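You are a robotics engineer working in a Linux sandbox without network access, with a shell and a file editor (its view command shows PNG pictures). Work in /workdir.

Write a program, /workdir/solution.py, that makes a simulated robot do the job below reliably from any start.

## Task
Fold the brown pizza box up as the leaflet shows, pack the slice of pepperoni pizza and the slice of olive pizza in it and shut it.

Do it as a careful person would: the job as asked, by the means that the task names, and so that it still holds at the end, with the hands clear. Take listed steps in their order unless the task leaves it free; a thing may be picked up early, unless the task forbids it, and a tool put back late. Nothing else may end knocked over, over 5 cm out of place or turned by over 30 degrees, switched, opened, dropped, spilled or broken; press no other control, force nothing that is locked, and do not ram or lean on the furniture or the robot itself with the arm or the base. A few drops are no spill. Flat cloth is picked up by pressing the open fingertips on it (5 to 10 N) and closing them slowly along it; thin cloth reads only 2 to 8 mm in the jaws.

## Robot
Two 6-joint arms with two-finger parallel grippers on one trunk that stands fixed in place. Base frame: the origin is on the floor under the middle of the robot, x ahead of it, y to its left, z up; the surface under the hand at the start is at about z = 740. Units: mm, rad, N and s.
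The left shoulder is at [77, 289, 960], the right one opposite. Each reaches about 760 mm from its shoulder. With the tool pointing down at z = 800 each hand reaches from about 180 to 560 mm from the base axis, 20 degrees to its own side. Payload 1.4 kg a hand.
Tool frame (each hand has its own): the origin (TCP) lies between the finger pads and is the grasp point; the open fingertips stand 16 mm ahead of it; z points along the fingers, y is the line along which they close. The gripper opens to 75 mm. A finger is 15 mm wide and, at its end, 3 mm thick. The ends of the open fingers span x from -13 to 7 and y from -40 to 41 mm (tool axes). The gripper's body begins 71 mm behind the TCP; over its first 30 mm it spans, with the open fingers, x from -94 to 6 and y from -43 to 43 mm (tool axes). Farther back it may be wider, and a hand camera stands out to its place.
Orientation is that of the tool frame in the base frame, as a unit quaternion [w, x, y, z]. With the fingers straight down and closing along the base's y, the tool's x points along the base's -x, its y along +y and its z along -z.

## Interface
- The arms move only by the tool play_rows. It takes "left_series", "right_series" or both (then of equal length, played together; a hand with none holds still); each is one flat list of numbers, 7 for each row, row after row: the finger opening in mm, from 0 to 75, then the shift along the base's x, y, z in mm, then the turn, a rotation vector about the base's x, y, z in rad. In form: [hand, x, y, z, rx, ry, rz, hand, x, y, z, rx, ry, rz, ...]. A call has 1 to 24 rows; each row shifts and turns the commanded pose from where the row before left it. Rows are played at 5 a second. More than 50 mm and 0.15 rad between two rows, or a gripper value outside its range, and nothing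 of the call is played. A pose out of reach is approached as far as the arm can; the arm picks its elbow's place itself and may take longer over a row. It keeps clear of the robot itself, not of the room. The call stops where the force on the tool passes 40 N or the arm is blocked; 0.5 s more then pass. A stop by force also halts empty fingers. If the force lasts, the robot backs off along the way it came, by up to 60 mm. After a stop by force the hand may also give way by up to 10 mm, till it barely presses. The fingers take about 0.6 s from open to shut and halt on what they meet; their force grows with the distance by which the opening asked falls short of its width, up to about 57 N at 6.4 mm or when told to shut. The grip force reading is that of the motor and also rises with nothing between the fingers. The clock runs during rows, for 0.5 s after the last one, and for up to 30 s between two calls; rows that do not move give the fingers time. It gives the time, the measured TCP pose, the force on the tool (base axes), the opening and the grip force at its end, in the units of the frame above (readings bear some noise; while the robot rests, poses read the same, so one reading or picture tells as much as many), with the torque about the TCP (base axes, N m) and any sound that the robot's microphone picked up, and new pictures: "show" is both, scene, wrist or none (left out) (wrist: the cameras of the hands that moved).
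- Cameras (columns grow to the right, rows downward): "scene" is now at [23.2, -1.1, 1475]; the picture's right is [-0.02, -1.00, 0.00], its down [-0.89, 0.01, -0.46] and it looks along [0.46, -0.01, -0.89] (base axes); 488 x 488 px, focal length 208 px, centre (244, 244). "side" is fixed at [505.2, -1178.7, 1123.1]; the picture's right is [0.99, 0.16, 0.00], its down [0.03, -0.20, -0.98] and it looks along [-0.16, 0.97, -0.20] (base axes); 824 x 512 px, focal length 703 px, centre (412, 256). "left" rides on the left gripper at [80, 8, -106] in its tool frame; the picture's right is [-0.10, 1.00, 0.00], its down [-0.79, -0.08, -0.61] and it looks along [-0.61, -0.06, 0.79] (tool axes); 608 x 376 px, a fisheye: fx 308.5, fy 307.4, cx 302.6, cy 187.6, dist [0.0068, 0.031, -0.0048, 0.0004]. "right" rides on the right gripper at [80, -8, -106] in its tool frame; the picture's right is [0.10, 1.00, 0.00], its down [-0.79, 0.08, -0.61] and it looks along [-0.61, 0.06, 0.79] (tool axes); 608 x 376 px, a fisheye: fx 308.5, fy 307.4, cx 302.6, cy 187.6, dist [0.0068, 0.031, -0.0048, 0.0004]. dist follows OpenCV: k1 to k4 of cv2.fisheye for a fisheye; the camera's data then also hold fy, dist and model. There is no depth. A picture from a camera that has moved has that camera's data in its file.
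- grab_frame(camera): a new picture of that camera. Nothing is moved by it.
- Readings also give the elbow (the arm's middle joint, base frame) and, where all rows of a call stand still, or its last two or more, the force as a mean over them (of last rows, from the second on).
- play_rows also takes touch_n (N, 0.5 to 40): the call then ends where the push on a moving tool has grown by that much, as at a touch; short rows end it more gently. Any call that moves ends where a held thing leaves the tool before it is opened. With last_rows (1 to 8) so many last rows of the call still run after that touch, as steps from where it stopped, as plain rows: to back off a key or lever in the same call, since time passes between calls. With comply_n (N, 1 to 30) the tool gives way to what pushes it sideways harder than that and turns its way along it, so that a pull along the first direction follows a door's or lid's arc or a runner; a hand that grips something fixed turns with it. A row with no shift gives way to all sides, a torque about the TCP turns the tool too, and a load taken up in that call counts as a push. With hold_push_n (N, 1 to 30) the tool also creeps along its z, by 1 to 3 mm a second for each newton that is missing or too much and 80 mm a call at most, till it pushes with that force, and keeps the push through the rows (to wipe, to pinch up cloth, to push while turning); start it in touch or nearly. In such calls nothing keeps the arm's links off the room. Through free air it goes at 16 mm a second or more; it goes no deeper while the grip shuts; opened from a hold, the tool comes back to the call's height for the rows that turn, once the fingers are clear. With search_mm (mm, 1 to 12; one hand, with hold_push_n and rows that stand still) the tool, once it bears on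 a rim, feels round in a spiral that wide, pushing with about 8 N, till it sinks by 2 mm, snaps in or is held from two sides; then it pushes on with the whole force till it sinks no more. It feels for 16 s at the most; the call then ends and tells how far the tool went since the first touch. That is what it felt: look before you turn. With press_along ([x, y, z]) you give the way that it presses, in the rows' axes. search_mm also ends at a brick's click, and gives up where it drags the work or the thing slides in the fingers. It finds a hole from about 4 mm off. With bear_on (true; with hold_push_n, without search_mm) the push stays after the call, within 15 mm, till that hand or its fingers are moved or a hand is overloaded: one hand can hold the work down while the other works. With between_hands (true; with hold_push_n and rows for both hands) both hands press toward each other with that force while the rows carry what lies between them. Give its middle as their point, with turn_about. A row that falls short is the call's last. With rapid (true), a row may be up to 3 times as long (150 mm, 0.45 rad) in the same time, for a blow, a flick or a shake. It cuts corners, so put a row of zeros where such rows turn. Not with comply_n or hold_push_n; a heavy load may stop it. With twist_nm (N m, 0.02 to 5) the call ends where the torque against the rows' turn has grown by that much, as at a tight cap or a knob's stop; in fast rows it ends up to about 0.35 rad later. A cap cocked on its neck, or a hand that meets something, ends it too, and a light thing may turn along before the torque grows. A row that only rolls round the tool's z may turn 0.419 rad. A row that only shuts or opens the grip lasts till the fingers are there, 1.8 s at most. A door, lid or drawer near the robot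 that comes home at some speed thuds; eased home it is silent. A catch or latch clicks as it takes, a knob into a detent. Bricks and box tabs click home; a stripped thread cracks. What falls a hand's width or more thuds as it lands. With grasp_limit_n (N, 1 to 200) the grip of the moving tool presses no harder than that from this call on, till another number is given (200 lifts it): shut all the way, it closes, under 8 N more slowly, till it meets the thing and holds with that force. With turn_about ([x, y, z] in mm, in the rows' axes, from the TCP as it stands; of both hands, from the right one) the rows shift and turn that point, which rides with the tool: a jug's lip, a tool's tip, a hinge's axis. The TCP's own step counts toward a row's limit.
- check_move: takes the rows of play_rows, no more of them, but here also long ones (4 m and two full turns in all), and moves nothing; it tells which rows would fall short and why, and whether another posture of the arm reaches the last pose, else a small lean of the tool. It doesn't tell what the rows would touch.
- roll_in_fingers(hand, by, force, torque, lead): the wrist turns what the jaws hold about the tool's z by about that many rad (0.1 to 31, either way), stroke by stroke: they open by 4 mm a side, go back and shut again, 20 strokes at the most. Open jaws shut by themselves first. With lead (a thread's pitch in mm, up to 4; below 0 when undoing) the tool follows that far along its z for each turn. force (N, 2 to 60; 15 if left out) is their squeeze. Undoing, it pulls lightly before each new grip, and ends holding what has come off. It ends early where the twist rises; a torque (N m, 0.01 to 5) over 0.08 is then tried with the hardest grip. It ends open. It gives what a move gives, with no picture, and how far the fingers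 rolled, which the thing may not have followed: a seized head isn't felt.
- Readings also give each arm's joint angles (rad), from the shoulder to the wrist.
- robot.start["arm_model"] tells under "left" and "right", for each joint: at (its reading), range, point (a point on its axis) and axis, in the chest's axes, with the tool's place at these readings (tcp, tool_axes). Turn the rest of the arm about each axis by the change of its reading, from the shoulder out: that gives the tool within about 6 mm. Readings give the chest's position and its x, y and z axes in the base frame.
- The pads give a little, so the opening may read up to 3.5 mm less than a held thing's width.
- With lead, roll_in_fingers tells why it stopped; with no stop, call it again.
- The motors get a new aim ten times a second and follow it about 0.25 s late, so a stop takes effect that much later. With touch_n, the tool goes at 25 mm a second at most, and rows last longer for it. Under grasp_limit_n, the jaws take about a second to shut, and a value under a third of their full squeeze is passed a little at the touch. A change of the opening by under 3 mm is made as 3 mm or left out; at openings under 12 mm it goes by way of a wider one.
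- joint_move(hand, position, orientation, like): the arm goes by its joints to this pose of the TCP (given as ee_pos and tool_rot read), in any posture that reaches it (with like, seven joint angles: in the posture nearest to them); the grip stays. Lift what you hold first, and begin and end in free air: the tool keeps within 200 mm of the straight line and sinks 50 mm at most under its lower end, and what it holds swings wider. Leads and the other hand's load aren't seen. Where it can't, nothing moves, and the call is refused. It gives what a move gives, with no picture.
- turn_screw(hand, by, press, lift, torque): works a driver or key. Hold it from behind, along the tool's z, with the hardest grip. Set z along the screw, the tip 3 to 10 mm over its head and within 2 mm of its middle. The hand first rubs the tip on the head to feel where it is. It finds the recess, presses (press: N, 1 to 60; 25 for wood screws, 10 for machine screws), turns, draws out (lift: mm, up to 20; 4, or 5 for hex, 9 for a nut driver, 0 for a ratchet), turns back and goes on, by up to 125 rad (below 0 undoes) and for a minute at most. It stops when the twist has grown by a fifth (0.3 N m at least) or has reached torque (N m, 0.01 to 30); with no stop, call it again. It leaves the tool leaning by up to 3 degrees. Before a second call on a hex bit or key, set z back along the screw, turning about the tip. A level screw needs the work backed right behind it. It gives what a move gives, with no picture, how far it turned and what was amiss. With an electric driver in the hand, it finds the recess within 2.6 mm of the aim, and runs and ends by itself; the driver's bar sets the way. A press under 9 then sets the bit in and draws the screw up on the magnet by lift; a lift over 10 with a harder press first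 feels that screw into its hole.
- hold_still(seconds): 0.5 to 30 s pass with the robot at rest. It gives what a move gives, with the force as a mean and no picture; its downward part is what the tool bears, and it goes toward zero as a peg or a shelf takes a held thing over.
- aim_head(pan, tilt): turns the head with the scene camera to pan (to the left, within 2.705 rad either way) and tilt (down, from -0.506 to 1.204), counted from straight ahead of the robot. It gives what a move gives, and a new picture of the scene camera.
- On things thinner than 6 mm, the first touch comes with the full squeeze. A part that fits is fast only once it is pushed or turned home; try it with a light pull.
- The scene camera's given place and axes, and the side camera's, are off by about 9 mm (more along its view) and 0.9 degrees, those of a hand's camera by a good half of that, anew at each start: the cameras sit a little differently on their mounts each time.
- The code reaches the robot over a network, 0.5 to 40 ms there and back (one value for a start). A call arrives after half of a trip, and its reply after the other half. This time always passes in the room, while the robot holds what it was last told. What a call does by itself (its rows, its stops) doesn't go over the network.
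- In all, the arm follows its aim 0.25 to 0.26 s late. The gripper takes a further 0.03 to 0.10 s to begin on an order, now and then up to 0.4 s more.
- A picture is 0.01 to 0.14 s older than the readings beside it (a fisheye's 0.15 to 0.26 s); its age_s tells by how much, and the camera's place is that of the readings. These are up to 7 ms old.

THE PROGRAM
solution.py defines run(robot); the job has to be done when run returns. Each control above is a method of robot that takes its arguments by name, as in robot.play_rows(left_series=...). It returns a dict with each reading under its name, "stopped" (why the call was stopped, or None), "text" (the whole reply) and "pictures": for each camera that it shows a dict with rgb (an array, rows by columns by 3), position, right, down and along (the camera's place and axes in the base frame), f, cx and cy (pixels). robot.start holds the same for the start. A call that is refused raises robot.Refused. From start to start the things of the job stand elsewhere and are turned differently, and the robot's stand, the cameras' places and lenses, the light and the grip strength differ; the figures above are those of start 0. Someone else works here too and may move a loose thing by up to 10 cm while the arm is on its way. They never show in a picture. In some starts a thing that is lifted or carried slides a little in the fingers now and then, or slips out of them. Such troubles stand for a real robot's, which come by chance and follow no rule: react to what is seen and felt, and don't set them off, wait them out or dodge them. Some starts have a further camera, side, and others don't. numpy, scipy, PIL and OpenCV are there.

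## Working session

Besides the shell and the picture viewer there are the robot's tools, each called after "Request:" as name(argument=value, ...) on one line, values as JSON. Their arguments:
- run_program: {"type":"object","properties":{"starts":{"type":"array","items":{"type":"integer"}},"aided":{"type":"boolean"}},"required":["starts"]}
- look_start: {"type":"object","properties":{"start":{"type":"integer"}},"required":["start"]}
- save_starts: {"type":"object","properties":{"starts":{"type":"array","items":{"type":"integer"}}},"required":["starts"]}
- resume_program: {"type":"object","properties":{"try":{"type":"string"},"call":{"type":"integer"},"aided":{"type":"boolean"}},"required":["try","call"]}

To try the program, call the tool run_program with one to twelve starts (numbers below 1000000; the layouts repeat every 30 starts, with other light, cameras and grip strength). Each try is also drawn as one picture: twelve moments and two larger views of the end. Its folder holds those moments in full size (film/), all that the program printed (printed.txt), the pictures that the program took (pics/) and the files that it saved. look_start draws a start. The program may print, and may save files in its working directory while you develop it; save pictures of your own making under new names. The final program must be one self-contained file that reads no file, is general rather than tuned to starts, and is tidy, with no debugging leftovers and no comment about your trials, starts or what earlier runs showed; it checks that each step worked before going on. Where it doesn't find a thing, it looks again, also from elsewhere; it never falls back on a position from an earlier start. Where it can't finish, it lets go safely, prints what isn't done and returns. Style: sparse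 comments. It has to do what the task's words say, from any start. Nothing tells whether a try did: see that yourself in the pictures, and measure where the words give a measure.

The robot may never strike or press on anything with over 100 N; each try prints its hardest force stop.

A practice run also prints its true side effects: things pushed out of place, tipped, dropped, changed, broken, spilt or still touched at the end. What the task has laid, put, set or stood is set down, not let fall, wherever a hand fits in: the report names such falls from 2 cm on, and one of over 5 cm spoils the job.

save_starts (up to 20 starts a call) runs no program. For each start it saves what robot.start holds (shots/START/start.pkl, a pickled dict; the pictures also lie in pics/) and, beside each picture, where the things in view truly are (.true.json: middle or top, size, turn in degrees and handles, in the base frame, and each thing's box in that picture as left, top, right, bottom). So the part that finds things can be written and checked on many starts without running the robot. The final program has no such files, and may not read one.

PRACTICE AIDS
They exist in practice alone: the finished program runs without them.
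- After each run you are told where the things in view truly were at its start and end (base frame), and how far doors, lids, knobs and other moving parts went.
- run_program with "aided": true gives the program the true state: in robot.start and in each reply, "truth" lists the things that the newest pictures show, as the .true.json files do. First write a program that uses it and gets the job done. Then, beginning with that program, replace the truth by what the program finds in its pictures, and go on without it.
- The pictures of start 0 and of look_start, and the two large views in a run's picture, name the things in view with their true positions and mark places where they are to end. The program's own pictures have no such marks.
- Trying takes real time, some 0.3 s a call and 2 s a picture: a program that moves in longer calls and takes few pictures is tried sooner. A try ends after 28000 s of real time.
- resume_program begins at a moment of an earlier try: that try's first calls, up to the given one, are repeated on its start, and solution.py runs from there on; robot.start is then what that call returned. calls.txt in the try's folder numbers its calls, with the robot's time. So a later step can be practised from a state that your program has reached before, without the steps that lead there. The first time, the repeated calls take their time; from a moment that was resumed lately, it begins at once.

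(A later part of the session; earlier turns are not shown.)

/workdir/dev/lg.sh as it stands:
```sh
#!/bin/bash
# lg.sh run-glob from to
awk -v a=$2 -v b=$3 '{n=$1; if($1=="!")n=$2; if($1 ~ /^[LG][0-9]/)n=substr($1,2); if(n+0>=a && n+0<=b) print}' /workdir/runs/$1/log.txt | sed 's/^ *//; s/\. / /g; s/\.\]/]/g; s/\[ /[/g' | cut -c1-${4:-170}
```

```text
truly, at the start (base frame, mm): brown pizza box middle [407.0, 174.0, 741.0], turned 21.0 degrees; slice of pepperoni pizza middle [371.0, -225.0, 761.0], turned -85.0 degrees; brown pizza box inside top [406.0, 176.0, 743.0], turned 21.0 degrees; slice of olive pizza middle [342.0, -122.0, 761.0], turned 97.0 degrees; brown pizza box left side middle [304.0, 134.0, 741.0], turned to 0.0 degrees (shut 90.0, open 0.0); wooden serving board middle [357.0, -174.0, 746.0], turned 15.0 degrees; brown pizza box back wall middle [364.0, 282.0, 741.0], turned to -0.0 degrees (shut 90.0, open 0.0); brown pizza box left back ear middle [262.0, 241.0, 741.0], turned to 0.0 degrees (shut 90.0, open 0.0); brown pizza box left front ear middle [347.0, 25.0, 741.0], turned to -0.0 degrees (shut 90.0, open 0.0); brown pizza box front wall middle [449.0, 67.0, 741.0], turned to -0.0 degrees (shut 90.0, open 0.0); brown pizza box right side middle [510.0, 215.0, 741.0], turned to 0.0 degrees (shut 90.0, open 0.0); brown pizza box wall top middle [459.0, 41.0, 741.0], turned to -0.0 degrees (shut 90.0, open 0.0); brown pizza box right back ear middle [467.0, 322.0, 741.0], turned to 0.0 degrees (shut 90.0, open 0.0); brown pizza box inner wall middle [469.0, 16.0, 741.0], turned to 0.0 degrees (shut 90.0, open 0.0); brown pizza box right front ear middle [553.0, 105.0, 741.0], turned to -0.0 degrees (shut 90.0, open 0.0); brown pizza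 box lid middle [324.0, 385.0, 741.0], turned to 0.0 degrees (shut 90.0, open 0.0)
truly, at the end (base frame, mm): brown pizza box middle [341.0, 83.0, 741.0], turned 2.0 degrees; slice of pepperoni pizza middle [351.0, 123.0, 752.0], turned -117.0 degrees; brown pizza box inside top [340.0, 84.0, 743.0], turned 2.0 degrees; slice of olive pizza middle [339.0, 53.0, 752.0], turned 62.0 degrees; brown pizza box left back ear middle [278.0, 169.0, 766.0], turned to 89.4 degrees (shut 90.0, open 0.0); brown pizza box back wall middle [338.0, 175.0, 766.0], turned to 87.5 degrees (shut 90.0, open 0.0); brown pizza box right back ear middle [398.0, 173.0, 766.0], turned to 89.5 degrees (shut 90.0, open 0.0); wooden serving board middle [357.0, -174.0, 746.0], turned 15.0 degrees; brown pizza box lid middle [340.0, 90.0, 786.0], turned to 94.7 degrees (shut 90.0, open 0.0); brown pizza box left lid wing middle [260.0, 85.0, 767.0], turned to 93.6 degrees (shut 90.0, open 0.0)
truly, parts that move: brown pizza box left side turns from 90 (shut) to 0 (open) degrees: 0 at the start, 0 to 135.7 on the way, 89.6 at the end; brown pizza box back wall turns from 90 (shut) to 0 (open) degrees: -0 at the start, -0.4 to 90.5 on the way, 87.5 at the end; brown pizza box left back ear turns from 90 (shut) to 0 (open) degrees: 0 at the start, -2.4 to 170.2 on the way, 89.4 at the end; brown pizza box left front ear turns from 90 (shut) to 0 (open) degrees: -0 at the start, -2.4 to 172 on the way, 89.6 at the end; brown pizza box front wall turns from 90 (shut) to 0 (open) degrees: -0 at the start, -0.1 to 90.9 on the way, 89.4 at the end; brown pizza box right side turns from 90 (shut) to 0 (open) degrees: 0 at the start, 0 to 139.6 on the way, 89.6 at the end; brown pizza box wall top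 turns from 90 (shut) to 0 (open) degrees: -0 at the start, -0.2 to 97.8 on the way, 89.5 at the end; brown pizza box right back ear turns from 90 (shut) to 0 (open) degrees: 0 at the start, -9.8 to 172 on the way, 89.5 at the end

start 104: the program ran to its end; ended at 1791 s after 904 calls; force stops 0; side effects: none; picture: runs/081_start104/film.png
truly, at the start (base frame, mm): brown pizza box middle [345.0, 243.0, 741.0], turned -6.0 degrees; slice of pepperoni pizza middle [351.0, -73.0, 761.0], turned 98.0 degrees; brown pizza box inside top [345.0, 245.0, 743.0], turned -6.0 degrees; slice of olive pizza middle [384.0, -175.0, 761.0], turned -80.0 degrees; brown pizza box left side middle [235.0, 254.0, 741.0], turned to 0.0 degrees (shut 90.0, open 0.0); brown pizza box left back ear middle [247.0, 369.0, 741.0], turned to 0.0 degrees (shut 90.0, open 0.0); brown pizza box back wall middle [357.0, 358.0, 741.0], turned to -0.0 degrees (shut 90.0, open 0.0); brown pizza box inner wall middle [328.0, 74.0, 741.0], turned to 0.0 degrees (shut 90.0, open 0.0); wooden serving board middle [367.0, -124.0, 746.0], turned -162.0 degrees; brown pizza box wall top middle [331.0, 101.0, 741.0], turned to -0.0 degrees (shut 90.0, open 0.0); brown pizza box left front ear middle [223.0, 137.0, 741.0], turned to -0.0 degrees (shut 90.0, open 0.0); brown pizza box front wall middle [334.0, 128.0, 741.0], turned to -0.0 degrees (shut 90.0, open 0.0); brown pizza box right side middle [455.0, 232.0, 741.0], turned to 0.0 degrees (shut 90.0, open 0.0); brown pizza box right back ear middle [467.0, 347.0, 741.0], turned to 0.0 degrees (shut 90.0, open 0.0); brown pizza box left lid wing middle [268.0, 482.0, 741.0], turned to 0.0 degrees (shut 90.0, open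 0.0); brown pizza box lid middle [368.0, 468.0, 741.0], turned to 0.0 degrees (shut 90.0, open 0.0)
truly, at the end (base frame, mm): brown pizza box middle [343.0, 164.0, 741.0], turned 8.0 degrees; slice of pepperoni pizza middle [345.0, 133.0, 752.0], turned 68.0 degrees; brown pizza box inside top [343.0, 165.0, 743.0], turned 8.0 degrees; slice of olive pizza middle [350.0, 204.0, 752.0], turned -111.0 degrees; brown pizza box left back ear middle [271.0, 243.0, 766.0], turned to 89.5 degrees (shut 90.0, open 0.0); brown pizza box back wall middle [330.0, 255.0, 766.0], turned to 87.5 degrees (shut 90.0, open 0.0); brown pizza box right back ear middle [390.0, 260.0, 766.0], turned to 89.5 degrees (shut 90.0, open 0.0); brown pizza box lid middle [342.0, 171.0, 786.0], turned to 94.7 degrees (shut 90.0, open 0.0); brown pizza box left lid wing middle [261.0, 157.0, 767.0], turned to 91.2 degrees (shut 90.0, open 0.0); brown pizza box left side middle [257.0, 152.0, 766.0], turned to 89.6 degrees (shut 90.0, open 0.0); brown pizza box right lid wing middle [424.0, 180.0, 767.0], turned to 89.4 degrees (shut 90.0, open 0.0); brown pizza box right side middle [429.0, 176.0, 766.0], turned to 89.6 degrees (shut 90.0, open 0.0)
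truly, parts that move: brown pizza box left side turns from 90 (shut) to 0 (open) degrees: 0 at the start, 0 to 135.1 on the way, 89.6 at the end; brown pizza box left back ear turns from 90 (shut) to 0 (open) degrees: 0 at the start, -1.6 to 172 on the way, 89.5 at the end; brown pizza box back wall turns from 90 (shut) to 0 (open) degrees: -0 at the start, -0.4 to 90.5 on the way, 87.5 at the end; brown pizza box inner wall turns from 90 (shut) to 0 (open) degrees: 0 at the start, 0 to 108.8 on the way, 89.3 at the end; brown pizza box wall top turns from 90 (shut) to 0 (open) degrees: -0 at the start, -0.2 to 97.1 on the way, 89.8 at the end; brown pizza box left front ear turns from 90 (shut) to 0 (open) degrees: -0 at the start, -1.6 to 172 on the way, 89.6 at the end; brown pizza box front wall turns from 90 (shut) to 0 (open) degrees: -0 at the start, -0.2 to 90.9 on the way, 89.4 at the end; brown pizza box right side turns from 90 (shut) to 0 (open) degrees: 0 at the start, 0 to 136.8 on the way, 89.6 at the end

start 106: the program ran to its end; ended at 1489 s after 682 calls; force stops 0; side effects: none; picture: runs/081_start106/film.png
truly, at the start (base frame, mm): brown pizza box middle [448.0, 253.0, 741.0], turned 43.0 degrees; slice of pepperoni pizza middle [639.0, -82.0, 761.0], turned 34.0 degrees; brown pizza box inside top [447.0, 254.0, 743.0], turned 43.0 degrees; slice of olive pizza middle [563.0, -157.0, 761.0], turned -144.0 degrees; brown pizza box left side middle [367.0, 178.0, 741.0], turned to 0.0 degrees (shut 90.0, open 0.0); brown pizza box left back ear middle [289.0, 262.0, 741.0], turned to 0.0 degrees (shut 90.0, open 0.0); brown pizza box left front ear middle [447.0, 92.0, 741.0], turned to -0.0 degrees (shut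 90.0, open 0.0); brown pizza box back wall middle [369.0, 338.0, 741.0], turned to -0.0 degrees (shut 90.0, open 0.0); brown pizza box front wall middle [527.0, 168.0, 741.0], turned to -0.0 degrees (shut 90.0, open 0.0); brown pizza box wall top middle [546.0, 148.0, 741.0], turned to -0.0 degrees (shut 90.0, open 0.0); brown pizza box left lid wing middle [218.0, 353.0, 741.0], turned to 0.0 degrees (shut 90.0, open 0.0); brown pizza box inner wall middle [564.0, 128.0, 741.0], turned to 0.0 degrees (shut 90.0, open 0.0); brown pizza box right side middle [529.0, 328.0, 741.0], turned to -0.0 degrees (shut 90.0, open 0.0); brown pizza box lid middle [294.0, 419.0, 741.0], turned to -0.0 degrees (shut 90.0, open 0.0); brown pizza box right back ear middle [451.0, 413.0, 741.0], turned to 0.0 degrees (shut 90.0, open 0.0); brown pizza box right front ear middle [609.0, 242.0, 741.0], turned to -0.0 degrees (shut 90.0, open 0.0)
truly, at the end (base frame, mm): brown pizza box middle [390.0, 127.0, 741.0], turned -17.0 degrees; slice of pepperoni pizza middle [413.0, 102.0, 752.0], turned 164.0 degrees; brown pizza box inside top [390.0, 128.0, 743.0], turned -17.0 degrees; slice of olive pizza middle [361.0, 137.0, 752.0], turned -18.0 degrees; brown pizza box left back ear middle [359.0, 229.0, 766.0], turned to 89.4 degrees (shut 90.0, open 0.0); brown pizza box back wall middle [417.0, 215.0, 766.0], turned to 87.5 degrees (shut 90.0, open 0.0); brown pizza box left lid wing middle [313.0, 156.0, 767.0], turned to 89.4 degrees (shut 90.0, open 0.0); brown pizza box left side middle [307.0, 153.0, 766.0], turned to 89.6 degrees (shut 90.0, open 0.0); brown pizza box lid middle [392.0, 133.0, 786.0], turned to 94.7 degrees (shut 90.0, open 0.0); brown pizza box right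 back ear middle [473.0, 193.0, 766.0], turned to 89.4 degrees (shut 90.0, open 0.0)
truly, parts that move: brown pizza box left side turns from 90 (shut) to 0 (open) degrees: 0 at the start, 0 to 137.9 on the way, 89.6 at the end; brown pizza box left back ear turns from 90 (shut) to 0 (open) degrees: 0 at the start, -6.6 to 172 on the way, 89.4 at the end; brown pizza box left front ear turns from 90 (shut) to 0 (open) degrees: -0 at the start, -6.6 to 170.8 on the way, 89.6 at the end; brown pizza box back wall turns from 90 (shut) to 0 (open) degrees: -0 at the start, -0.7 to 90.5 on the way, 87.5 at the end; brown pizza box front wall turns from 90 (shut) to 0 (open) degrees: -0 at the start, -0 to 90.9 on the way, 89.4 at the end; brown pizza box wall top turns from 90 (shut) to 0 (open) degrees: -0 at the start, -0.3 to 97.3 on the way, 90.2 at the end; brown pizza box left lid wing turns from 90 (shut) to 0 (open) degrees: 0 at the start, 0 to 172 on the way, 89.4 at the end; brown pizza box inner wall turns from 90 (shut) to 0 (open) degrees: 0 at the start, 0 to 100.6 on the way, 89 at the end

start 107: the program ran to its end; ended at 1936 s after 893 calls; force stops 2, the hardest at 40 N; side effects: none; picture: runs/081_start107/film.png
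truly, at the start (base frame, mm): brown pizza box middle [309.0, 186.0, 741.0], turned -5.0 degrees; slice of pepperoni pizza middle [401.0, -115.0, 761.0], turned 64.0 degrees; brown pizza box inside top [309.0, 188.0, 743.0], turned -5.0 degrees; slice of olive pizza middle [374.0, -219.0, 761.0], turned -114.0 degrees; brown pizza box inner wall middle [294.0, 16.0, 741.0], turned to 0.0 degrees (shut 90.0, open 0.0); wooden serving board middle [388.0, -167.0, 746.0], turned 164.0 degrees; brown pizza box wall top middle [297.0, 43.0, 741.0], turned to -0.0 degrees (shut 90.0, open 0.0); brown pizza box front wall middle [299.0, 71.0, 741.0], turned to -0.0 degrees (shut 90.0, open 0.0); brown pizza box right front ear middle [409.0, 59.0, 741.0], turned to -0.0 degrees (shut 90.0, open 0.0); brown pizza box left side middle [199.0, 196.0, 741.0], turned to 0.0 degrees (shut 90.0, open 0.0); brown pizza box left front ear middle [189.0, 79.0, 741.0], turned to -0.0 degrees (shut 90.0, open 0.0); brown pizza box right side middle [420.0, 176.0, 741.0], turned to 0.0 degrees (shut 90.0, open 0.0); brown pizza box back wall middle [319.0, 301.0, 741.0], turned to -0.0 degrees (shut 90.0, open 0.0); brown pizza box left back ear middle [209.0, 310.0, 741.0], turned to 0.0 degrees (shut 90.0, open 0.0); brown pizza box right back ear middle [429.0, 291.0, 741.0], turned to 0.0 degrees (shut 90.0, open 0.0); brown pizza box lid middle [329.0, 411.0, 741.0], turned to 0.0 degrees (shut 90.0, open 0.0)
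truly, at the end (base frame, mm): brown pizza box middle [305.0, 138.0, 741.0], turned 0.0 degrees; slice of pepperoni pizza middle [304.0, 108.0, 752.0], turned 60.0 degrees; brown pizza box inside top [305.0, 140.0, 743.0], turned 0.0 degrees; slice of olive pizza middle [324.0, 179.0, 752.0], turned -120.0 degrees; brown pizza box left back ear middle [246.0, 226.0, 766.0], turned to 89.4 degrees (shut 90.0, open 0.0); brown pizza box back wall middle [305.0, 230.0, 766.0], turned to 87.5 degrees (shut 90.0, open 0.0); brown pizza box right back ear middle [365.0, 226.0, 765.0], turned to 89.4 degrees (shut 90.0, open 0.0); brown pizza box lid middle [305.0, 145.0, 786.0], turned to 94.7 degrees (shut 90.0, open 0.0); brown pizza box left lid wing middle [224.0, 142.0, 767.0], turned to 91.6 degrees (shut 90.0, open 0.0); brown pizza box left side middle [219.0, 138.0, 766.0], turned to 89.6 degrees (shut 90.0, open 0.0); wooden serving board middle [388.0, -167.0, 746.0], turned 165.0 degrees; brown pizza box right lid wing middle [388.0, 142.0, 767.0], turned to 89.7 degrees (shut 90.0, open 0.0); brown pizza box right side middle [392.0, 138.0, 766.0], turned to 90.3 degrees (shut 90.0, open 0.0)
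truly, parts that move: brown pizza box inner wall turns from 90 (shut) to 0 (open) degrees: 0 at the start, 0 to 108 on the way, 88.9 at the end; brown pizza box wall top turns from 90 (shut) to 0 (open) degrees: -0 at the start, -0.3 to 98.4 on the way, 90.2 at the end; brown pizza box front wall turns from 90 (shut) to 0 (open) degrees: -0 at the start, -0.2 to 91.2 on the way, 89.4 at the end; brown pizza box right front ear turns from 90 (shut) to 0 (open) degrees: -0 at the start, -1.6 to 170.7 on the way, 89.6 at the end; brown pizza box left side turns from 90 (shut) to 0 (open) degrees: 0 at the start, 0 to 136.2 on the way, 89.6 at the end; brown pizza box left front ear turns from 90 (shut) to 0 (open) degrees: -0 at the start, -3.2 to 172 on the way, 89.6 at the end; brown pizza box right side turns from 90 (shut) to 0 (open) degrees: 0 at the start, 0 to 135.1 on the way, 90.3 at the end; brown pizza box back wall turns from 90 (shut) to 0 (open) degrees: -0 at the start, -0.6 to 90.5 on the way, 87.5 at the end

start 108: the program ran to its end; ended at 1643 s after 739 calls; force stops 0; side effects: none; picture: runs/081_start108/film.png
truly, at the start (base frame, mm): brown pizza box middle [485.0, 266.0, 741.0], turned 3.0 degrees; slice of pepperoni pizza middle [534.0, -118.0, 761.0], turned 172.0 degrees; brown pizza box inside top [485.0, 268.0, 743.0], turned 3.0 degrees; slice of olive pizza middle [641.0, -112.0, 761.0], turned -6.0 degrees; brown pizza box left side middle [375.0, 261.0, 741.0], turned to 0.0 degrees (shut 90.0, open 0.0); brown pizza box left back ear middle [370.0, 376.0, 741.0], turned to 0.0 degrees (shut 90.0, open 0.0); brown pizza box left front ear middle [380.0, 144.0, 741.0], turned to -0.0 degrees (shut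 90.0, open 0.0); brown pizza box back wall middle [480.0, 382.0, 741.0], turned to -0.0 degrees (shut 90.0, open 0.0); brown pizza box front wall middle [490.0, 151.0, 741.0], turned to -0.0 degrees (shut 90.0, open 0.0); brown pizza box wall top middle [492.0, 123.0, 741.0], turned to -0.0 degrees (shut 90.0, open 0.0); brown pizza box left lid wing middle [374.0, 491.0, 741.0], turned to 0.0 degrees (shut 90.0, open 0.0); brown pizza box inner wall middle [493.0, 96.0, 741.0], turned to 0.0 degrees (shut 90.0, open 0.0); brown pizza box lid middle [475.0, 492.0, 741.0], turned to 0.0 degrees (shut 90.0, open 0.0); brown pizza box right side middle [596.0, 271.0, 741.0], turned to 0.0 degrees (shut 90.0, open 0.0); brown pizza box right back ear middle [590.0, 386.0, 741.0], turned to 0.0 degrees (shut 90.0, open 0.0); brown pizza box right front ear middle [601.0, 154.0, 741.0], turned to -0.0 degrees (shut 90.0, open 0.0)
truly, at the end (base frame, mm): brown pizza box middle [386.0, 65.0, 741.0], turned -5.0 degrees; slice of pepperoni pizza middle [351.0, 55.0, 752.0], turned -153.0 degrees; brown pizza box inside top [386.0, 67.0, 743.0], turned -5.0 degrees; slice of olive pizza middle [424.0, 66.0, 752.0], turned 27.0 degrees; brown pizza box left back ear middle [333.0, 158.0, 766.0], turned to 89.4 degrees (shut 90.0, open 0.0); brown pizza box back wall middle [393.0, 158.0, 766.0], turned to 87.5 degrees (shut 90.0, open 0.0)
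truly, parts that move: brown pizza box left side turns from 90 (shut) to 0 (open) degrees: 0 at the start, 0 to 134.8 on the way, 89.6 at the end; brown pizza box left back ear turns from 90 (shut) to 0 (open) degrees: 0 at the start, -1.2 to 172 on the way, 89.4 at the end; brown pizza box left front ear turns from 90 (shut) to 0 (open) degrees: -0 at the start, -1.2 to 170.6 on the way, 89.6 at the end; brown pizza box back wall turns from 90 (shut) to 0 (open) degrees: -0 at the start, -0.3 to 90.5 on the way, 87.5 at the end; brown pizza box front wall turns from 90 (shut) to 0 (open) degrees: -0 at the start, -0 to 91 on the way, 89.4 at the end; brown pizza box wall top turns from 90 (shut) to 0 (open) degrees: -0 at the start, -0.2 to 98.5 on the way, 88.9 at the end; brown pizza box left lid wing turns from 90 (shut) to 0 (open) degrees: 0 at the start, 0 to 172 on the way, 93.2 at the end; brown pizza box inner wall turns from 90 (shut) to 0 (open) degrees: 0 at the start, 0 to 109.1 on the way, 90.2 at the end

start 109: the program ran to its end; ended at 1728 s after 844 calls; force stops 0; side effects: none; picture: runs/081_start109/film.png
truly, at the start (base frame, mm): brown pizza box middle [492.0, 319.0, 741.0], turned -15.0 degrees; slice of pepperoni pizza middle [543.0, -137.0, 761.0], turned -62.0 degrees; brown pizza box inside top [493.0, 320.0, 743.0], turned -15.0 degrees; slice of olive pizza middle [477.0, -53.0, 761.0], turned 120.0 degrees; brown pizza box left lid wing middle [455.0, 567.0, 741.0], turned to 0.0 degrees (shut 90.0, open 0.0); brown pizza box left back ear middle [416.0, 459.0, 741.0], turned to 0.0 degrees (shut 90.0, open 0.0); brown pizza box left side middle [385.0, 348.0, 741.0], turned to 0.0 degrees (shut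 90.0, open 0.0); brown pizza box lid middle [552.0, 537.0, 741.0], turned to 0.0 degrees (shut 90.0, open 0.0); brown pizza box back wall middle [523.0, 431.0, 741.0], turned to -0.0 degrees (shut 90.0, open 0.0); brown pizza box lid flap middle [580.0, 639.0, 741.0], turned to 0.0 degrees (shut 90.0, open 0.0); brown pizza box left front ear middle [355.0, 235.0, 741.0], turned to -0.0 degrees (shut 90.0, open 0.0); brown pizza box right lid wing middle [650.0, 514.0, 741.0], turned to 0.0 degrees (shut 90.0, open 0.0)
truly, at the end (base frame, mm): brown pizza box middle [415.0, 142.0, 741.0], turned 8.0 degrees; slice of pepperoni pizza middle [458.0, 149.0, 752.0], turned 38.0 degrees; brown pizza box inside top [415.0, 144.0, 743.0], turned 8.0 degrees; slice of olive pizza middle [383.0, 125.0, 752.0], turned -141.0 degrees; brown pizza box left back ear middle [343.0, 221.0, 766.0], turned to 89.4 degrees (shut 90.0, open 0.0); brown pizza box back wall middle [401.0, 234.0, 766.0], turned to 87.5 degrees (shut 90.0, open 0.0); brown pizza box right back ear middle [461.0, 238.0, 765.0], turned to 89.4 degrees (shut 90.0, open 0.0); brown pizza box left lid wing middle [334.0, 135.0, 767.0], turned to 92.2 degrees (shut 90.0, open 0.0); brown pizza box left side middle [329.0, 130.0, 766.0], turned to 89.8 degrees (shut 90.0, open 0.0); brown pizza box lid middle [414.0, 149.0, 786.0], turned to 94.7 degrees (shut 90.0, open 0.0)
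truly, parts that move: brown pizza box left lid wing turns from 90 (shut) to 0 (open) degrees: 0 at the start, 0 to 172 on the way, 92.2 at the end; brown pizza box left back ear turns from 90 (shut) to 0 (open) degrees: 0 at the start, -4.6 to 172 on the way, 89.4 at the end; brown pizza box left side turns from 90 (shut) to 0 (open) degrees: 0 at the start, 0 to 137 on the way, 89.8 at the end; brown pizza box lid turns from 90 (shut) to 0 (open) degrees: 0 at the start, -4.9 to 94.7 on the way, 94.7 at the end; brown pizza box back wall turns from 90 (shut) to 0 (open) degrees: -0 at the start, -0.6 to 90.5 on the way, 87.5 at the end; brown pizza box lid flap turns from 90 (shut) to 0 (open) degrees: 0 at the start, 0 to 100.6 on the way, 84.9 at the end; brown pizza box left front ear turns from 90 (shut) to 0 (open) degrees: -0 at the start, -4.6 to 172 on the way, 89.6 at the end; brown pizza box right lid wing turns from 90 (shut) to 0 (open) degrees: 0 at the start, 0 to 172 on the way, 89.9 at the end
```

```bash
cd /workdir && mkdir -p old/v6 && cp src/*.py old/v6/ && for s in 91 97 99 100 101 102 103 104 106 107 108 109; do echo "== $s"; grep -h "FAILED\|MOVED\|^END\|force" runs/081_start$s/log.txt | cut -c1-150 | head -12; done
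```

```text
== 91
END done 720 1471.7
== 97
! 551 FAILED the box can't be made out pack:2372 prepare:2733 prepare:1975 carry:2736 carry:1982 pinch:2007 look:1865
END done 708 1587.3
== 99
! 619 FAILED stopped in row 16 (right hand): the held thing lef pack:2372 serve:2399 visit:1213 travel:1200 play:2684 play:1135
! 673 FAILED stopped in row 5 (right hand): the held thing left pack:2372 serve:2399 visit:1212 play:2684 play:1135
END done 795 1750.9
== 100
END done 774 1674.2
== 101
! 424 FAILED the crease doesn't take crease:2035
! 784 stopped in row 7 (left hand): the force on the tool passed its limit at 45 N (the readings are from after the 
! 786 FAILED stopped in row 7 (left hand): the force on the too shut:2485 lower_lid:2507 play:2684 play:1135
! 809 stopped in row 7 (left hand): the force on the tool passed its limit at 45 N (the readings are from after the 
! 811 FAILED stopped in row 7 (left hand): the force on the too shut:2485 lower_lid:2507 play:2684 play:1135
! 830 stopped in row 8 (left hand): the force on the tool passed its limit at 44 N (the readings are from after the 
! 832 FAILED stopped in row 8 (left hand): the force on the too shut:2485 lower_lid:2507 play:2684 play:1135
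! 851 stopped in row 8 (left hand): the force on the tool passed its limit at 45 N (the readings are from after the 
! 853 FAILED stopped in row 8 (left hand): the force on the too shut:2485 lower_lid:2507 play:2684 play:1135
! 871 stopped in row 7 (left hand): the force on the tool passed its limit at 45 N (the readings are from after the 
! 873 FAILED stopped in row 7 (left hand): the force on the too shut:2485 lower_lid:2507 play:2684 play:1135
END 879 Failed('shut the lid') []
== 102
! 48 MOVED leaflet [830.6 648.1  -0. ] [570.5 166.4  -0. ]
! 109 stopped in row 18 (left hand): the force on the tool passed its limit at 40 N (the readings are from after the
! 111 FAILED stopped in row 18 (left hand): the force on the to raise_side:2608 crease:2039 stroke:2075 play:2684 play:1135
! 142 stopped in row 23 (left hand): the force on the tool passed its limit at 40 N (the readings are from after the
! 144 FAILED stopped in row 23 (left hand): the force on the to raise_side:2608 crease:2039 stroke:2075 play:2684 play:1135
END done 876 1976.9
== 103
END done 749 1549.8
== 104
! 690 FAILED the slice has moved pack:2372 serve:2398 take:2419 sight:2380
END done 903 1791.2
== 106
END done 681 1488.7
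== 107
! 66 stopped in row 13 (left hand): the force on the tool passed its limit at 40 N (the readings are from after the
! 68 FAILED stopped in row 13 (left hand): the force on the to raise_side:2608 crease:2039 stroke:2075 play:2684 play:1135
! 107 FAILED the crease doesn't take raise_side:2608 crease:2035
! 125 stopped in row 18 (left hand): the force on the tool passed its limit at 40 N (the readings are from after the
! 127 FAILED stopped in row 18 (left hand): the force on the to raise_side:2608 crease:2039 stroke:2075 play:2684 play:1135
END done 892 1936.0
== 108
END done 738 1643.4
== 109
! 225 FAILED there is no clear way for the right arm fold_ear:2132 park:1218 travel:1199 route:1114
END done 843 1727.7
```

```bash
cd /workdir && grep "^STEP\|plan.*Lowerer" runs/081_start101/log.txt | cut -c1-150 | tail -12; dev/lg.sh 081_start101 712 790 175 | sed 's/ 74[12] / /'
```

```text
STEP 10 call 402 872s cpu47 raise the lid's wings
STEP 11 call 467 1030s cpu51 raise the lid's wings
STEP 12 call 506 1139s cpu53 raise the lid's flap
STEP 13 call 541 1252s cpu55 raise the back wall
STEP 14 call 584 1346s cpu63 pack the slices
STEP 15 call 709 1540s cpu77 shut the lid
  plan [330.6 122.3   1.1] l:Lowereroff0.0,fli0.0,pit0.0,cos0.0 r:Tuckeroff0.0,fli0.0,pit0.0,cos1.0 2s
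  plan [337.1 136.9   0.6] l:Lowereroff0.0,fli0.0,pit10.0,cos2.0 r:Tuckeroff0.0,fli0.0,pit0.0,cos1.0 0s
  plan [335.6 137.8   0.9] l:Lowereroff0.0,fli0.0,pit10.0,cos2.0 r:Tuckeroff0.0,fli0.0,pit0.0,cos1.0 0s
  plan [338.4 133.1   0.5] l:Lowereroff-20.0,fli0.0,pit0.0,cos1.0 r:Tuckeroff0.0,fli0.0,pit0.0,cos1.0 0s
  plan [338.5 139.3   0.3] l:Lowereroff0.0,fli0.0,pit10.0,cos2.0 r:Tuckeroff0.0,fli0.0,pit0.0,cos1.0 0s
  plan [338.5 139.5   0.2] l:Lowereroff0.0,fli0.0,pit10.0,cos2.0 r:Tuckeroff20.0,fli0.0,pit10.0,cos2.0 0s
712 pinch:2007 l[93 -36 71] lag[-1.1 1.3 0.9] w44.9 g0.1 F[-2 1 0] |  311 110 -20.0 0
L713 l ok0.52 e[2.5 -1.8 -0.4] 
714 pinch:2010 l[88 -35 64] lag[-0.5 -0.2 1.5] w44.9 g0.0 F[2 -2 -2] |  311 110 -20.0 0
715 pinch:2012 l[88 -36 20] lag[-1.1 0.8 -5.9] w44.9 g0.1 F[0 1 3] |  311 110 -20.0 0
716 pinch:2012 l[88 -35 20] lag[-0.7 0.4 -6.4] w44.9 g0.0 F[-1 0 7] |  311 110 -20.0 0
717 pinch:2012 l[87 -37 20] lag[-1.3 -0.7 -5.9] w44.8 g0.1 F[-1 -0 8] |  311 110 -20.0 0
718 pinch:2012 l[87 -37 20] lag[-1.5 -1.1 -5.8] w44.9 g0.1 F[-0 1 8] |  311 110 -20.0 0
719 clench:1190 l[81 -36 19] lag[5.2 0.7 -5.6] w13.8 g2.1 F[-0 -1 6] |  310 110 -20.0 0
720 clench:1190 l[85 -36 19] lag[1.6 0.7 -5.5] w2.4 g27.2 F[-0 -1 6] |  309 110 -20.0 0
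721 pinch:2016 l[85 -36 19] lag[1.6 0.7 -5.5] w2.4 g26.9 F[0 -1 6] |  309 110 -20.0 0
722 carry:1993 l[103 7 19] lag[-1.5 2.6 -3.3] w2.4 g27.4 F[-1 1 4] |  324 118 -1.0 0
723 carry:1993 l[104 8 19] lag[-1.8 2.4 -3.1] w2.4 g27.3 F[1 -1 8] |  324 118 -1.0 0
724 carry:1993 l[103 8 19] lag[-1.7 2.5 -3.1] w2.4 g26.8 F[1 -1 8] |  324 118 -1.0 0
725 carry:1993 l[103 8 19] lag[-1.7 2.5 -3.1] w2.4 g27.2 F[1 -1 8] |  324 118 -1.0 0
726 carry:1999 l[86 -34 80] lag[0 -0.7 -2 ] w44.5 g0.1 F[-0 -0 -1] |  324 118 -1.0 0
L727 l ok0.52 e[0.4 -2.4 -0.5] 
728 travel:1200 l[-92 363 231] lag[3.6 3 -1.3] w44.5 g0.0 F[0 1 1] |  324 118 -1.0 0
729 travel:1200 r[1 -52 144] lag[1.9 -1.1 -4.2] w75.0 g0.2 F[-2 -1 -1] |  324 118 -1.0 0
730 inspect:1887 r[1 -51 145] lag[2.3 -2.8 -4.9] w75.0 g0.0 F[-2 -2 -0] |  324 118 -1.0 0
L731 r ok0.71 e[1.9 -0.7 -0.5] back=22-2 
732 travel:1200 r[-7 -123 73] lag[3.9 5 6.9] w8.7 g0.0 F[2 0 -1] |  324 118 -1.0 0
733 lower_lid:2497 r[-0 -97 58] lag[0.3 -0.5 -3.8] w8.7 g0.0 F[-2 0 1] |  324 118 -1.0 0
734 lower_lid:2497 r[1 -97 54] lag[-1.2 -0.2 -0.6] w8.7 g0.1 F[1 -1 1] |  324 118 -1.0 0
735 lower_lid:2497 r[-3 -99 52] lag[2.7 1.5 1.5] w8.7 g0.1 F[0 1 0] |  324 118 -1.0 0
736 lower_lid:2497 r[-0 -97 53] lag[0.2 0.1 1.2] w8.7 g0.1 F[-1 -2 1] |  324 118 -1.0 0
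737 lower_lid:2500 r[1 -92 44] lag[-1.5 0.9 2 ] w9.7 g5.3 F[-2 -9 23] |  325 119 -1.0 0
738 travel:1200 l[-6 336 80] lag[4.9 3.3 7.4] w0.0 g40.8 F[-2 -1 -1] | fe+=91 325 120 -1.0 0
739 lower_lid:2507 l[-1 137 187] lag[0.8 -133.6 -84.7] w0.0 g40.7 F[1 1 0] | back=73 lid=7 325 120 -1.0 0
740 lower_lid:2507 l[-5 3 97] lag[5.4 1.1 5.1] w0.0 g41.0 F[0 1 2] | back=90 lid=63 325 120 -1.0 0
741 lower_lid:2510 r[-1 -151 47] lag[0.9 0.2 3.5] w8.7 g0.0 F[2 1 -1] |  325 120 -1.0 0
742 travel:1200 r[1 -76 184] lag[1.3 -3.3 -0.5] w74.7 g0.0 F[-0 0 -0] |  325 120 -1.0 0
743 tuck_flap:2517 r[-1 -78 184] lag[3.6 -0.9 -0.1] w74.7 g0.0 F[0 0 -1] |  325 120 -1.0 0
L744 r ok0.84 e[5.1 -1.2 -0.6] lid=64-1 flap=67-4 
745 tuck_flap:2521 r[-3 -69 132] lag[3.1 -0.3 -1 ] w33.5 g0.0 F[0 0 0] |  325 120 -1.0 0
746 tuck_flap:2521 r[0 -71 128] lag[-0.3 1.1 2.3] w33.5 g0.0 F[-0 1 1] |  325 120 -1.0 0
747 tuck_flap:2521 r[2 -70 128] lag[-1.7 0.7 1.5] w33.5 g0.1 F[1 1 0] |  325 120 -1.0 0
748 tuck_flap:2521 r[0 -73 129] lag[2.9 1 1.4] w33.5 g0.1 F[-0 -0 -0] |  325 120 -1.0 0
749 tuck_flap:2524 r[-2 -65 112] lag[1.3 -0.4 -0.9] w33.5 g0.8 F[0 -0 2] | back=88 lid=70 flap=70 325 120 -1.0 0
750 tuck_flap:2528 l[-9 102 37] lag[8.5 1.7 4.5] w0.0 g40.6 F[0 1 1] |  325 120 -1.0 0
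751 tuck_flap:2528 l[-0 102 41] lag[-0.4 -0.2 -1.3] w0.0 g40.5 F[1 1 -1] |  325 120 -1.0 0
752 tuck_flap:2530 l[0 96 42] lag[-0.3 -0.7 -0.7] w0.0 g41.0 F[1 1 -1] |  325 120 -1.0 0
753 tuck_flap:2534 l[-1 95 42] lag[0.5 1 -0.6] w0.0 g41.0 F[1 2 -1] r[-1 -66 111] lag[1 0.9 2.5] w33.7 g0.3 F[-1 -3 0] | back=90 lid=68 flap=75 325 120 -1.0 0
754 tuck_flap:2534 l[0 94 42] lag[-0.1 1.9 -1.2] w0.0 g40.5 F[0 2 -1] r[-1 -62 100] lag[1.4 -1.5 -0.6] w33.8 g0.6 F[-0 -2 1] | flap=99 325 120 -1.0 0
755 tuck_flap:2534 l[1 94 42] lag[-0.6 1.8 -1.1] w0.0 g40.3 F[2 2 -1] r[-1 -57 91] lag[1.2 -4.6 -4.5] w33.8 g1.3 F[-1 -3 2] | lid=70 flap=116 325 120 -1.0 0
756 tuck_flap:2534 l[1 93 42] lag[-0.7 2.2 -1.1] w0.0 g40.8 F[1 5 -1] r[-2 -57 86] lag[1.5 -4.2 -0 ] w33.9 g1.1 F[0 -2 2] |  325 120 -1.0 0
757 tuck_flap:2534 l[0 93 42] lag[-0.1 2.2 -0.7] w0.0 g40.8 F[0 4 -1] r[-1 -58 84] lag[1.3 -3.8 1.9] w34.0 g1.4 F[0 -3 2] | lid=72 325 120 -1.0 0
758 tuck_flap:2534 l[1 92 42] lag[-1 3.1 -1.3] w0.0 g40.4 F[1 4 -2] r[-4 -56 81] lag[3.6 -7.3 -6.5] w33.9 g1.6 F[-1 -3 2] | flap=119 325 119 -1.0 0
759 tuck_flap:2534 l[1 92 42] lag[-1 3.2 -1.4] w0.0 g40.7 F[0 4 -2] r[-2 -58 75] lag[2.2 -5.1 -0.7] w34.0 g2.1 F[-0 -3 2] | lid=76 325 119 -1.0 0
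760 tuck_flap:2534 l[1 92 42] lag[-1 3.1 -1.3] w0.0 g41.1 F[2 2 -1] r[-1 -59 73] lag[1 -3.6 1.2] w34.1 g1.7 F[-1 -1 2] |  325 118 -1.0 0
761 tuck_flap:2534 l[1 92 42] lag[-1.5 3.3 -1.3] w0.0 g40.2 F[1 3 -1] r[-3 -58 72] lag[3.5 -6.8 -6.1] w34.1 g2.8 F[-1 -2 2] | lid=77 325 118 -1.0 0
762 tuck_flap:2534 l[1 92 42] lag[-1 3.3 -1.4] w0.0 g41.2 F[0 2 -2] r[-2 -60 66] lag[1.7 -4.9 -0.5] w34.1 g2.7 F[-1 -2 2] | lid=80 flap=117 326 118 -1.0 0
763 tuck_flap:2534 l[1 92 42] lag[-1 3.3 -1.4] w0.0 g40.4 F[2 2 -1] r[-0 -61 66] lag[0.4 -3.7 -0 ] w34.1 g2.9 F[-1 -1 1] |  326 118 -1.0 0
764 press_lid:2543 l[1 95 42] lag[-0.8 0.9 -0.5] w0.0 g40.1 F[1 2 -0] r[-4 -82 54] lag[4.1 17.1 -4.3] w0.0 g15.4 F[1 -4 9] | back=87 lid=92 flap=2 325 117 -1.0 0
765 press_lid:2543 r[-4 -81 55] lag[4.1 16 -5 ] w0.0 g15.3 F[-2 -9 12] |  325 117 -1.0 0
766 press_lid:2543 r[-4 -80 55] lag[4.2 14.8 -5.2] w0.0 g15.1 F[-2 -9 14] | flap=-3 325 118 -1.0 0
767 shut:2490 l[4 114 95] lag[-3.8 -0.1 -3.6] w0.0 g40.9 F[0 0 -0] r[1 -77 99] lag[-1.4 -1.2 -0.7] w0.0 g16.5 F[-1 1 -1] | lid=78 flap=22 327 132 -1.0 0
768 travel:1200 l[-91 360 231] lag[-3.5 1.9 -1.6] w0.0 g41.1 F[-1 0 -2] |  327 132 -1.0 0
769 travel:1200 r[-35 -90 189] lag[-1.5 -1.3 -2.2] w75.0 g0.1 F[1 1 1] | lid=55 flap=25 327 133 -1.0 0
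770 turned_out:1898 r[-38 -93 188] lag[1.3 1 -0.6] w75.0 g0.0 F[2 1 0] |  327 133 -1.0 0
L771 recognise 1 [3.8 -2.8 -0.4] back=61/87 lid=45/55 flap=57/25 w+=89/90 w-=91/92
773 travel:1200 r[-41 -49 191] lag[1.3 -0.3 1.6] w75.0 g0.0 F[-1 -1 -0] |  327 133 -1.0 0
774 inspect:1887 r[-41 -50 191] lag[2.1 1 1.9] w75.0 g0.2 F[-1 -2 -1] |  327 133 -1.0 0
L775 r ok0.53 e[5  -2.2 -0.3] lid=54-11 flap=25+31 BAD
776 travel:1200 r[-7 -123 74] lag[4.1 4.8 6.1] w10.0 g0.2 F[0 0 -1] |  327 133 -1.0 0
777 lower_lid:2497 r[-2 -99 53] lag[2.2 1.5 1.2] w10.0 g0.0 F[-1 -1 1] |  327 133 -1.0 0
778 lower_lid:2497 r[2 -97 55] lag[-1.9 -0.8 -0.7] w10.0 g0.1 F[-2 -1 1] |  327 133 -1.0 0
779 lower_lid:2497 r[2 -96 54] lag[-1.4 -0.8 -0.1] w10.0 g0.1 F[-1 -1 1] |  327 133 -1.0 0
780 lower_lid:2497 r[-1 -98 52] lag[1.6 1.1 2 ] w10.0 g0.1 F[0 -0 1] |  327 133 -1.0 0
781 lower_lid:2500 r[1 -92 43] lag[-1.4 1.6 3.1] w11.0 g5.1 F[-3 -9 22] | back=51 327 133 -1.0 0
782 travel:1200 l[-3 251 206] lag[2.7 -1.2 4.7] w0.0 g40.7 F[-1 -0 -1] |  327 133 -1.0 0
783 lower_lid:2507 l[-2 47 170] lag[2.4 -42.9 -67.6] w0.0 g40.9 F[1 0 1] | back=59 lid=62 327 133 -1.0 0
! 784 stopped in row 7 (left hand): the force on the tool passed its limit at 45 N (the readings are from after the 
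784 lower_lid:2507 l[0 40 165] lag[-0.3 -35.2 -62.3] w0.0 g0.5 F[-1 2 2] | back=62 w-=91 328 132 -1.0 0
! 785 stopped (right hand): the held thing left the tool; the commanded pose is now the measured one
! 786 FAILED stopped in row 7 (left hand): the force on the too shut:2485 lower_lid:2507 play:2684 play:1135
787 let_go:2562 r[5 -112 111] lag[-2.8 -1.5 0.1] w34.3 g0.1 F[0 1 -1] | be+=98 be-=98 328 133 -1.0 0
788 let_go:2562 l[-5 58 231] lag[-1.3 -2.1 2.3] w0.0 g0.0 F[0 -0 -1] | lid=56 be-=90 328 133 -1.0 0
789 travel:1200 l[-98 348 225] lag[-0.7 1.8 4.6] w0.0 g0.0 F[-1 -1 -1] | be+=90 328 133 -1.0 0
790 travel:1200 r[-16 -71 143] lag[0.2 -5.2 -3.2] w74.2 g0.1 F[-2 -1 0] |  328 133 -1.0 0
```

```bash
cd /workdir
dev/lg.sh 081_start99 606 770 130 | grep -v "^[0-9]* \(park\|sight\|spot_sl\|inspect\|find_sl\|travel\|lower_l\|tuck_f\|check_h\)" | sed 's/ |.*//' | awk '{print}' | cut -c1-100 | head -110; grep "^  S" runs/081_start99/log.txt | awk '$(NF)!="None"' | sed 's/  */ /g' | uniq -w 12 | awk '{for(i=1;i<=NF;i++) if($i ~ /^0\.[6-9][0-9]$/) {print; break}}' | cut -c1-90
```

```text
606 take:2418 r[34 -348 33] lag[-0.9 0.1 -0.5] w64.0 g0.1 F[0 -0 1]
G608 pepperoni 0.94 sq0.99 floor 12 moved [-0.9 -0.9 -0.5] err [-6  -1.8 -0.9] 12.0 0
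609 take:2422 r[33 -349 15] lag[0.1 -0.7 0.2] w64.0 g0.1 F[-0 1 1]
610 clench:1190 r[33 -348 14] lag[-0.1 -1.2 1.1] w42.0 g4.3 F[-0 0 1]
611 clench:1190 r[33 -348 14] lag[-0.1 -1.2 1.1] w42.0 g3.8 F[-1 -0 1]
612 clench:1190 r[31 -350 19] lag[2.2 0.4 -0 ] w42.0 g4.3 F[-0 0 -2]
G615 pepperoni 0.91 sq0.88 floor 32 moved [0.1 -1.1  0.7] err [-4  -1.3 -0.5] 31.0 1
616 serve:2399 r[35 -349 83] lag[-2.6 0.8 -0.4] w42.0 g4.3 F[0 -1 -1]
! 617 stopped in row 16 (right hand): the held thing left the tool; the commanded pose is now the me
! 619 FAILED stopped in row 16 (right hand): the held thing lef pack:2372 serve:2399 visit:1213 trav
L624 l ok0.59 e[-3.5  5  -0 ] 
L634 l ok0.33 e[-2.6  5.6 -0 ] back=21+39 BAD
637 pinch:2007 l[95 -34 71] lag[-2.3 -0.8 0.8] w44.9 g0.1 F[-2 1 0]
L638 l ok0.67 e[-3.1  4.7 -0.2] back=21+39 BAD
639 pinch:2010 l[86 -32 63] lag[-0.4 -2.2 1.9] w44.9 g0.0 F[2 -1 -1]
640 pinch:2010 l[87 -36 68] lag[-1.1 1.4 -3.1] w44.9 g0.1 F[2 -1 0]
641 pinch:2010 l[86 -35 63] lag[0.6 -0.2 2.3] w44.9 g0.1 F[0 0 1]
642 pinch:2012 l[83 -34 13] lag[3.8 -0.7 1.3] w44.9 g0.1 F[-0 0 0]
643 pinch:2012 l[86 -36 12] lag[1.6 1 2 ] w44.9 g0.1 F[-3 1 1]
644 pinch:2012 l[88 -36 13] lag[0.3 -1.3 1.4] w44.9 g0.0 F[-1 1 0]
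645 pinch:2012 l[86 -37 13] lag[1.7 -0.9 1.3] w44.9 g0.0 F[-1 0 1]
646 clench:1190 l[84 -35 14] lag[2.6 -0.2 -0.2] w10.9 g0.0 F[-0 0 0]
647 clench:1190 l[84 -34 14] lag[2.6 -0.7 0.3] w2.7 g8.9 F[1 -1 1]
648 pinch:2016 l[84 -34 14] lag[2.6 -0.7 0.3] w2.3 g28.5 F[1 -1 1]
649 carry:1993 l[59 -65 19] lag[-1.5 -0.7 -2.6] w2.3 g27.4 F[3 -1 -2]
650 carry:1993 l[61 -66 18] lag[-0.9 -0.5 -0.3] w2.3 g27.9 F[-2 1 0]
651 carry:1999 l[89 -39 83] lag[-1.2 3.1 -3.5] w44.7 g0.1 F[-0 0 -1]
L652 l ok0.58 e[-5.4  3.4 -0.1] back=21+39 BAD
657 take:2418 r[-13 -406 47] lag[1.5 -0.1 0.1] w64.0 g0.0 F[-0 1 0]
G659 olive 0.92 sq0.99 floor 12 moved [-0.8  1.1  0.1] err [-7.3 -2.5 -0.4] 12.0 0
660 take:2418 r[-12 -407 34] lag[1.8 0.3 -1.1] w64.0 g0.1 F[1 1 1]
661 take:2418 r[-11 -406 31] lag[1.1 0.3 1.6] w64.0 g0.0 F[-1 0 1]
G663 olive 0.92 sq0.99 floor 12 moved [-1.1  1.3 -0.2] err [-5.7 -3.3 -0.6] 12.0 0
664 take:2422 r[-8 -408 15] lag[-0.3 0.9 0 ] w64.0 g0.1 F[-1 0 2]
665 clench:1190 r[-6 -407 14] lag[-2.9 0.1 0.9] w49.6 g5.2 F[-0 0 2]
666 clench:1190 r[-6 -407 14] lag[-2.9 0.1 0.9] w49.6 g4.8 F[-0 1 2]
667 clench:1190 r[-9 -408 19] lag[0.6 1.4 -0 ] w49.4 g4.2 F[0 1 -1]
G670 olive 0.88 sq0.88 floor 33 moved [0.7 -2.8  0.2] err [-5.8 -2.2 -0.3] 33.0 1
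! 671 stopped in row 5 (right hand): the held thing left the tool; the commanded pose is now the mea
671 serve:2399 r[-7 -410 85] lag[0 0.9 -2 ] w36.8 g0.0 F[-0 0 -1]
! 673 FAILED stopped in row 5 (right hand): the held thing left pack:2372 serve:2399 visit:1212 play
674 lay:2438 r[-8 -409 27] lag[1.8 0.2 -3.2] w0.0 g45.9 F[0 -3 11]
675 lay:2438 r[-9 -409 27] lag[2.2 -0.1 -2.7] w0.0 g46.2 F[-0 -3 12]
676 lay:2438 r[-9 -409 27] lag[2.2 0.1 -2.7] w0.0 g45.8 F[-0 -1 10]
677 lay:2438 r[-9 -409 27] lag[2.2 0.3 -2.7] w0.0 g46.6 F[-0 -3 13]
678 lay:2440 r[-8 -409 24] lag[1.2 -0.1 -7.7] w0.0 g46.0 F[1 -2 17]
679 lay:2443 r[-8 -409 27] lag[1.8 0.1 -11.5] w12.0 g0.1 F[-0 -0 3]
680 let_go:2562 r[-4 -409 87] lag[-2.2 -0.3 0.8] w12.0 g0.0 F[-1 -0 -1]
L684 l ok0.59 e[-3.6  4  -0.1] 
L694 l ok0.52 e[-3.3  4.3 -0.1] 
703 take:2418 r[-3 -418 46] lag[4.1 0.5 1.1] w66.8 g0.0 F[0 1 1]
704 take:2418 r[2 -418 46] lag[-1.6 0.6 -0.2] w66.8 g0.1 F[1 0 -1]
G706 olive 0.93 sq0.99 floor 12 moved [-0.1 -0.3  0.3] err [-7.8 -0.8 -0.1] 11.0 0
707 take:2418 r[-0 -419 32] lag[1.9 0.9 1.3] w66.8 g0.1 F[0 0 0]
708 take:2418 r[2 -418 33] lag[0.6 0.4 0.4] w66.8 g0.1 F[-1 -0 0]
G710 olive 0.94 sq0.99 floor 12 moved [-1.6  0.6 -0.8] err [-6.1 -0.8 -0.9] 11.0 0
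711 take:2422 r[2 -417 15] lag[1.5 0.2 -0.3] w66.8 g0.0 F[-0 -1 1]
712 take:2422 r[3 -418 14] lag[0.3 0.5 0.6] w66.6 g0.0 F[-1 -1 3]
713 clench:1190 r[5 -416 14] lag[-1.1 -0.6 0.6] w45.8 g4.0 F[-1 -0 1]
714 clench:1190 r[5 -416 14] lag[-1.1 -0.6 0.6] w45.8 g3.9 F[-1 -0 1]
715 clench:1190 r[4 -416 20] lag[-0.9 -1.3 -0.7] w45.8 g4.2 F[0 -0 -1]
G718 olive 0.90 sq0.88 floor 33 moved [1.6 -2.6  1.8] err [-8.7 -0.2 -0 ] 31.0 0
719 serve:2399 r[6 -419 82] lag[-0.7 0.5 1.2] w45.8 g4.0 F[1 1 -1]
723 serve:2400 r[-16 13 75] lag[2.8 3.4 9.6] w45.8 g4.6 F[-1 -3 -1]
L724 r ok0.61 e[-3.4  3.2 -0.2] 
G726 olive 0.86 sq0.88 floor 73 moved [-0.4  0.1 -0.3] err [-3.1  2.7 -1.7] 70.0 1
727 serve:2407 r[-20 25 31] lag[0.5 4.1 9 ] w45.8 g4.6 F[-0 -4 -0]
728 serve:2407 r[-21 28 40] lag[0.9 -0 -2.4] w45.8 g3.8 F[0 0 -2]
729 lay:2438 r[-23 24 11] lag[3.1 4.5 3.4] w45.8 g4.4 F[-1 1 1]
730 lay:2438 r[-21 31 12] lag[-0.8 -0.8 2.9] w45.8 g4.6 F[-0 -3 -0]
731 lay:2438 r[-21 28 16] lag[-0.5 2 -2.4] w45.8 g3.9 F[-0 0 -1]
732 lay:2438 r[-21 31 16] lag[-0.9 -1.4 -0.8] w45.8 g4.2 F[-0 -1 -0]
733 lay:2440 r[-22 25 5] lag[2.5 4 1.2] w45.8 g4.3 F[-0 -0 2]
734 lay:2443 r[-22 26 5] lag[2.4 3.3 1.6] w57.8 g0.1 F[-0 0 3]
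735 serve:2411 r[-19 29 91] lag[-0.6 0.2 -3.1] w57.8 g0.0 F[0 0 -1]
L736 r ok0.67 e[-3   1.1 -0.5] 
L743 l ok0.54 e[-2.8  2.1 -0.3] 
744 run:2783 l[-14 24 163] lag[-1.2 3.4 -1.9] w74.8 g0.0 F[-2 0 -0]
L749 r ok0.70 e[-2.5  2.1 -0.4] back=21-2 
L762 r ok0.65 e[-0.3  1.3 -0.7] lid=62-1 flap=60-0 
 S575 pepperoni [ 338.2 -210.7 18.9] 0.91 [-4.7 -1.4 -1.5]
 S575 olive [ 246.1 -267.9 -158.1] 0.90 [-5.2 -3.1 -0.5]
 S598 pepperoni [ 336. -209.4 19.3] 0.91 [-6.9 -0.2 -1.1]
 S628 olive [ 245.9 -263.5 -158. ] 0.88 [-5.4 1.3 -0.4]
 S632 pepperoni [386.4 94. 62. ] 0.88 [-1.4 2.9 -1.4]
 S656 olive [ 242.9 -266.7 -158. ] 0.90 [-8.4 -1.9 -0.3]
 S692 pepperoni [356.6 67. 61.5] 0.89 [-2.4 2.1 -0.9]
 S698 olive [ 258.1 -278.6 -159.4] 0.88 [-5.3 0.2 -0.7]
 S702 olive [ 255.7 -279.9 -159. ] 0.92 [-7.7 -1.1 -0.4]
 S741 pepperoni [357.4 65.6 61.5] 0.89 [-1.7 0.7 -0.9]
 S741 olive [327.7 154.6 80.1] 0.83 [-1.7 2.9 -0.3]
```

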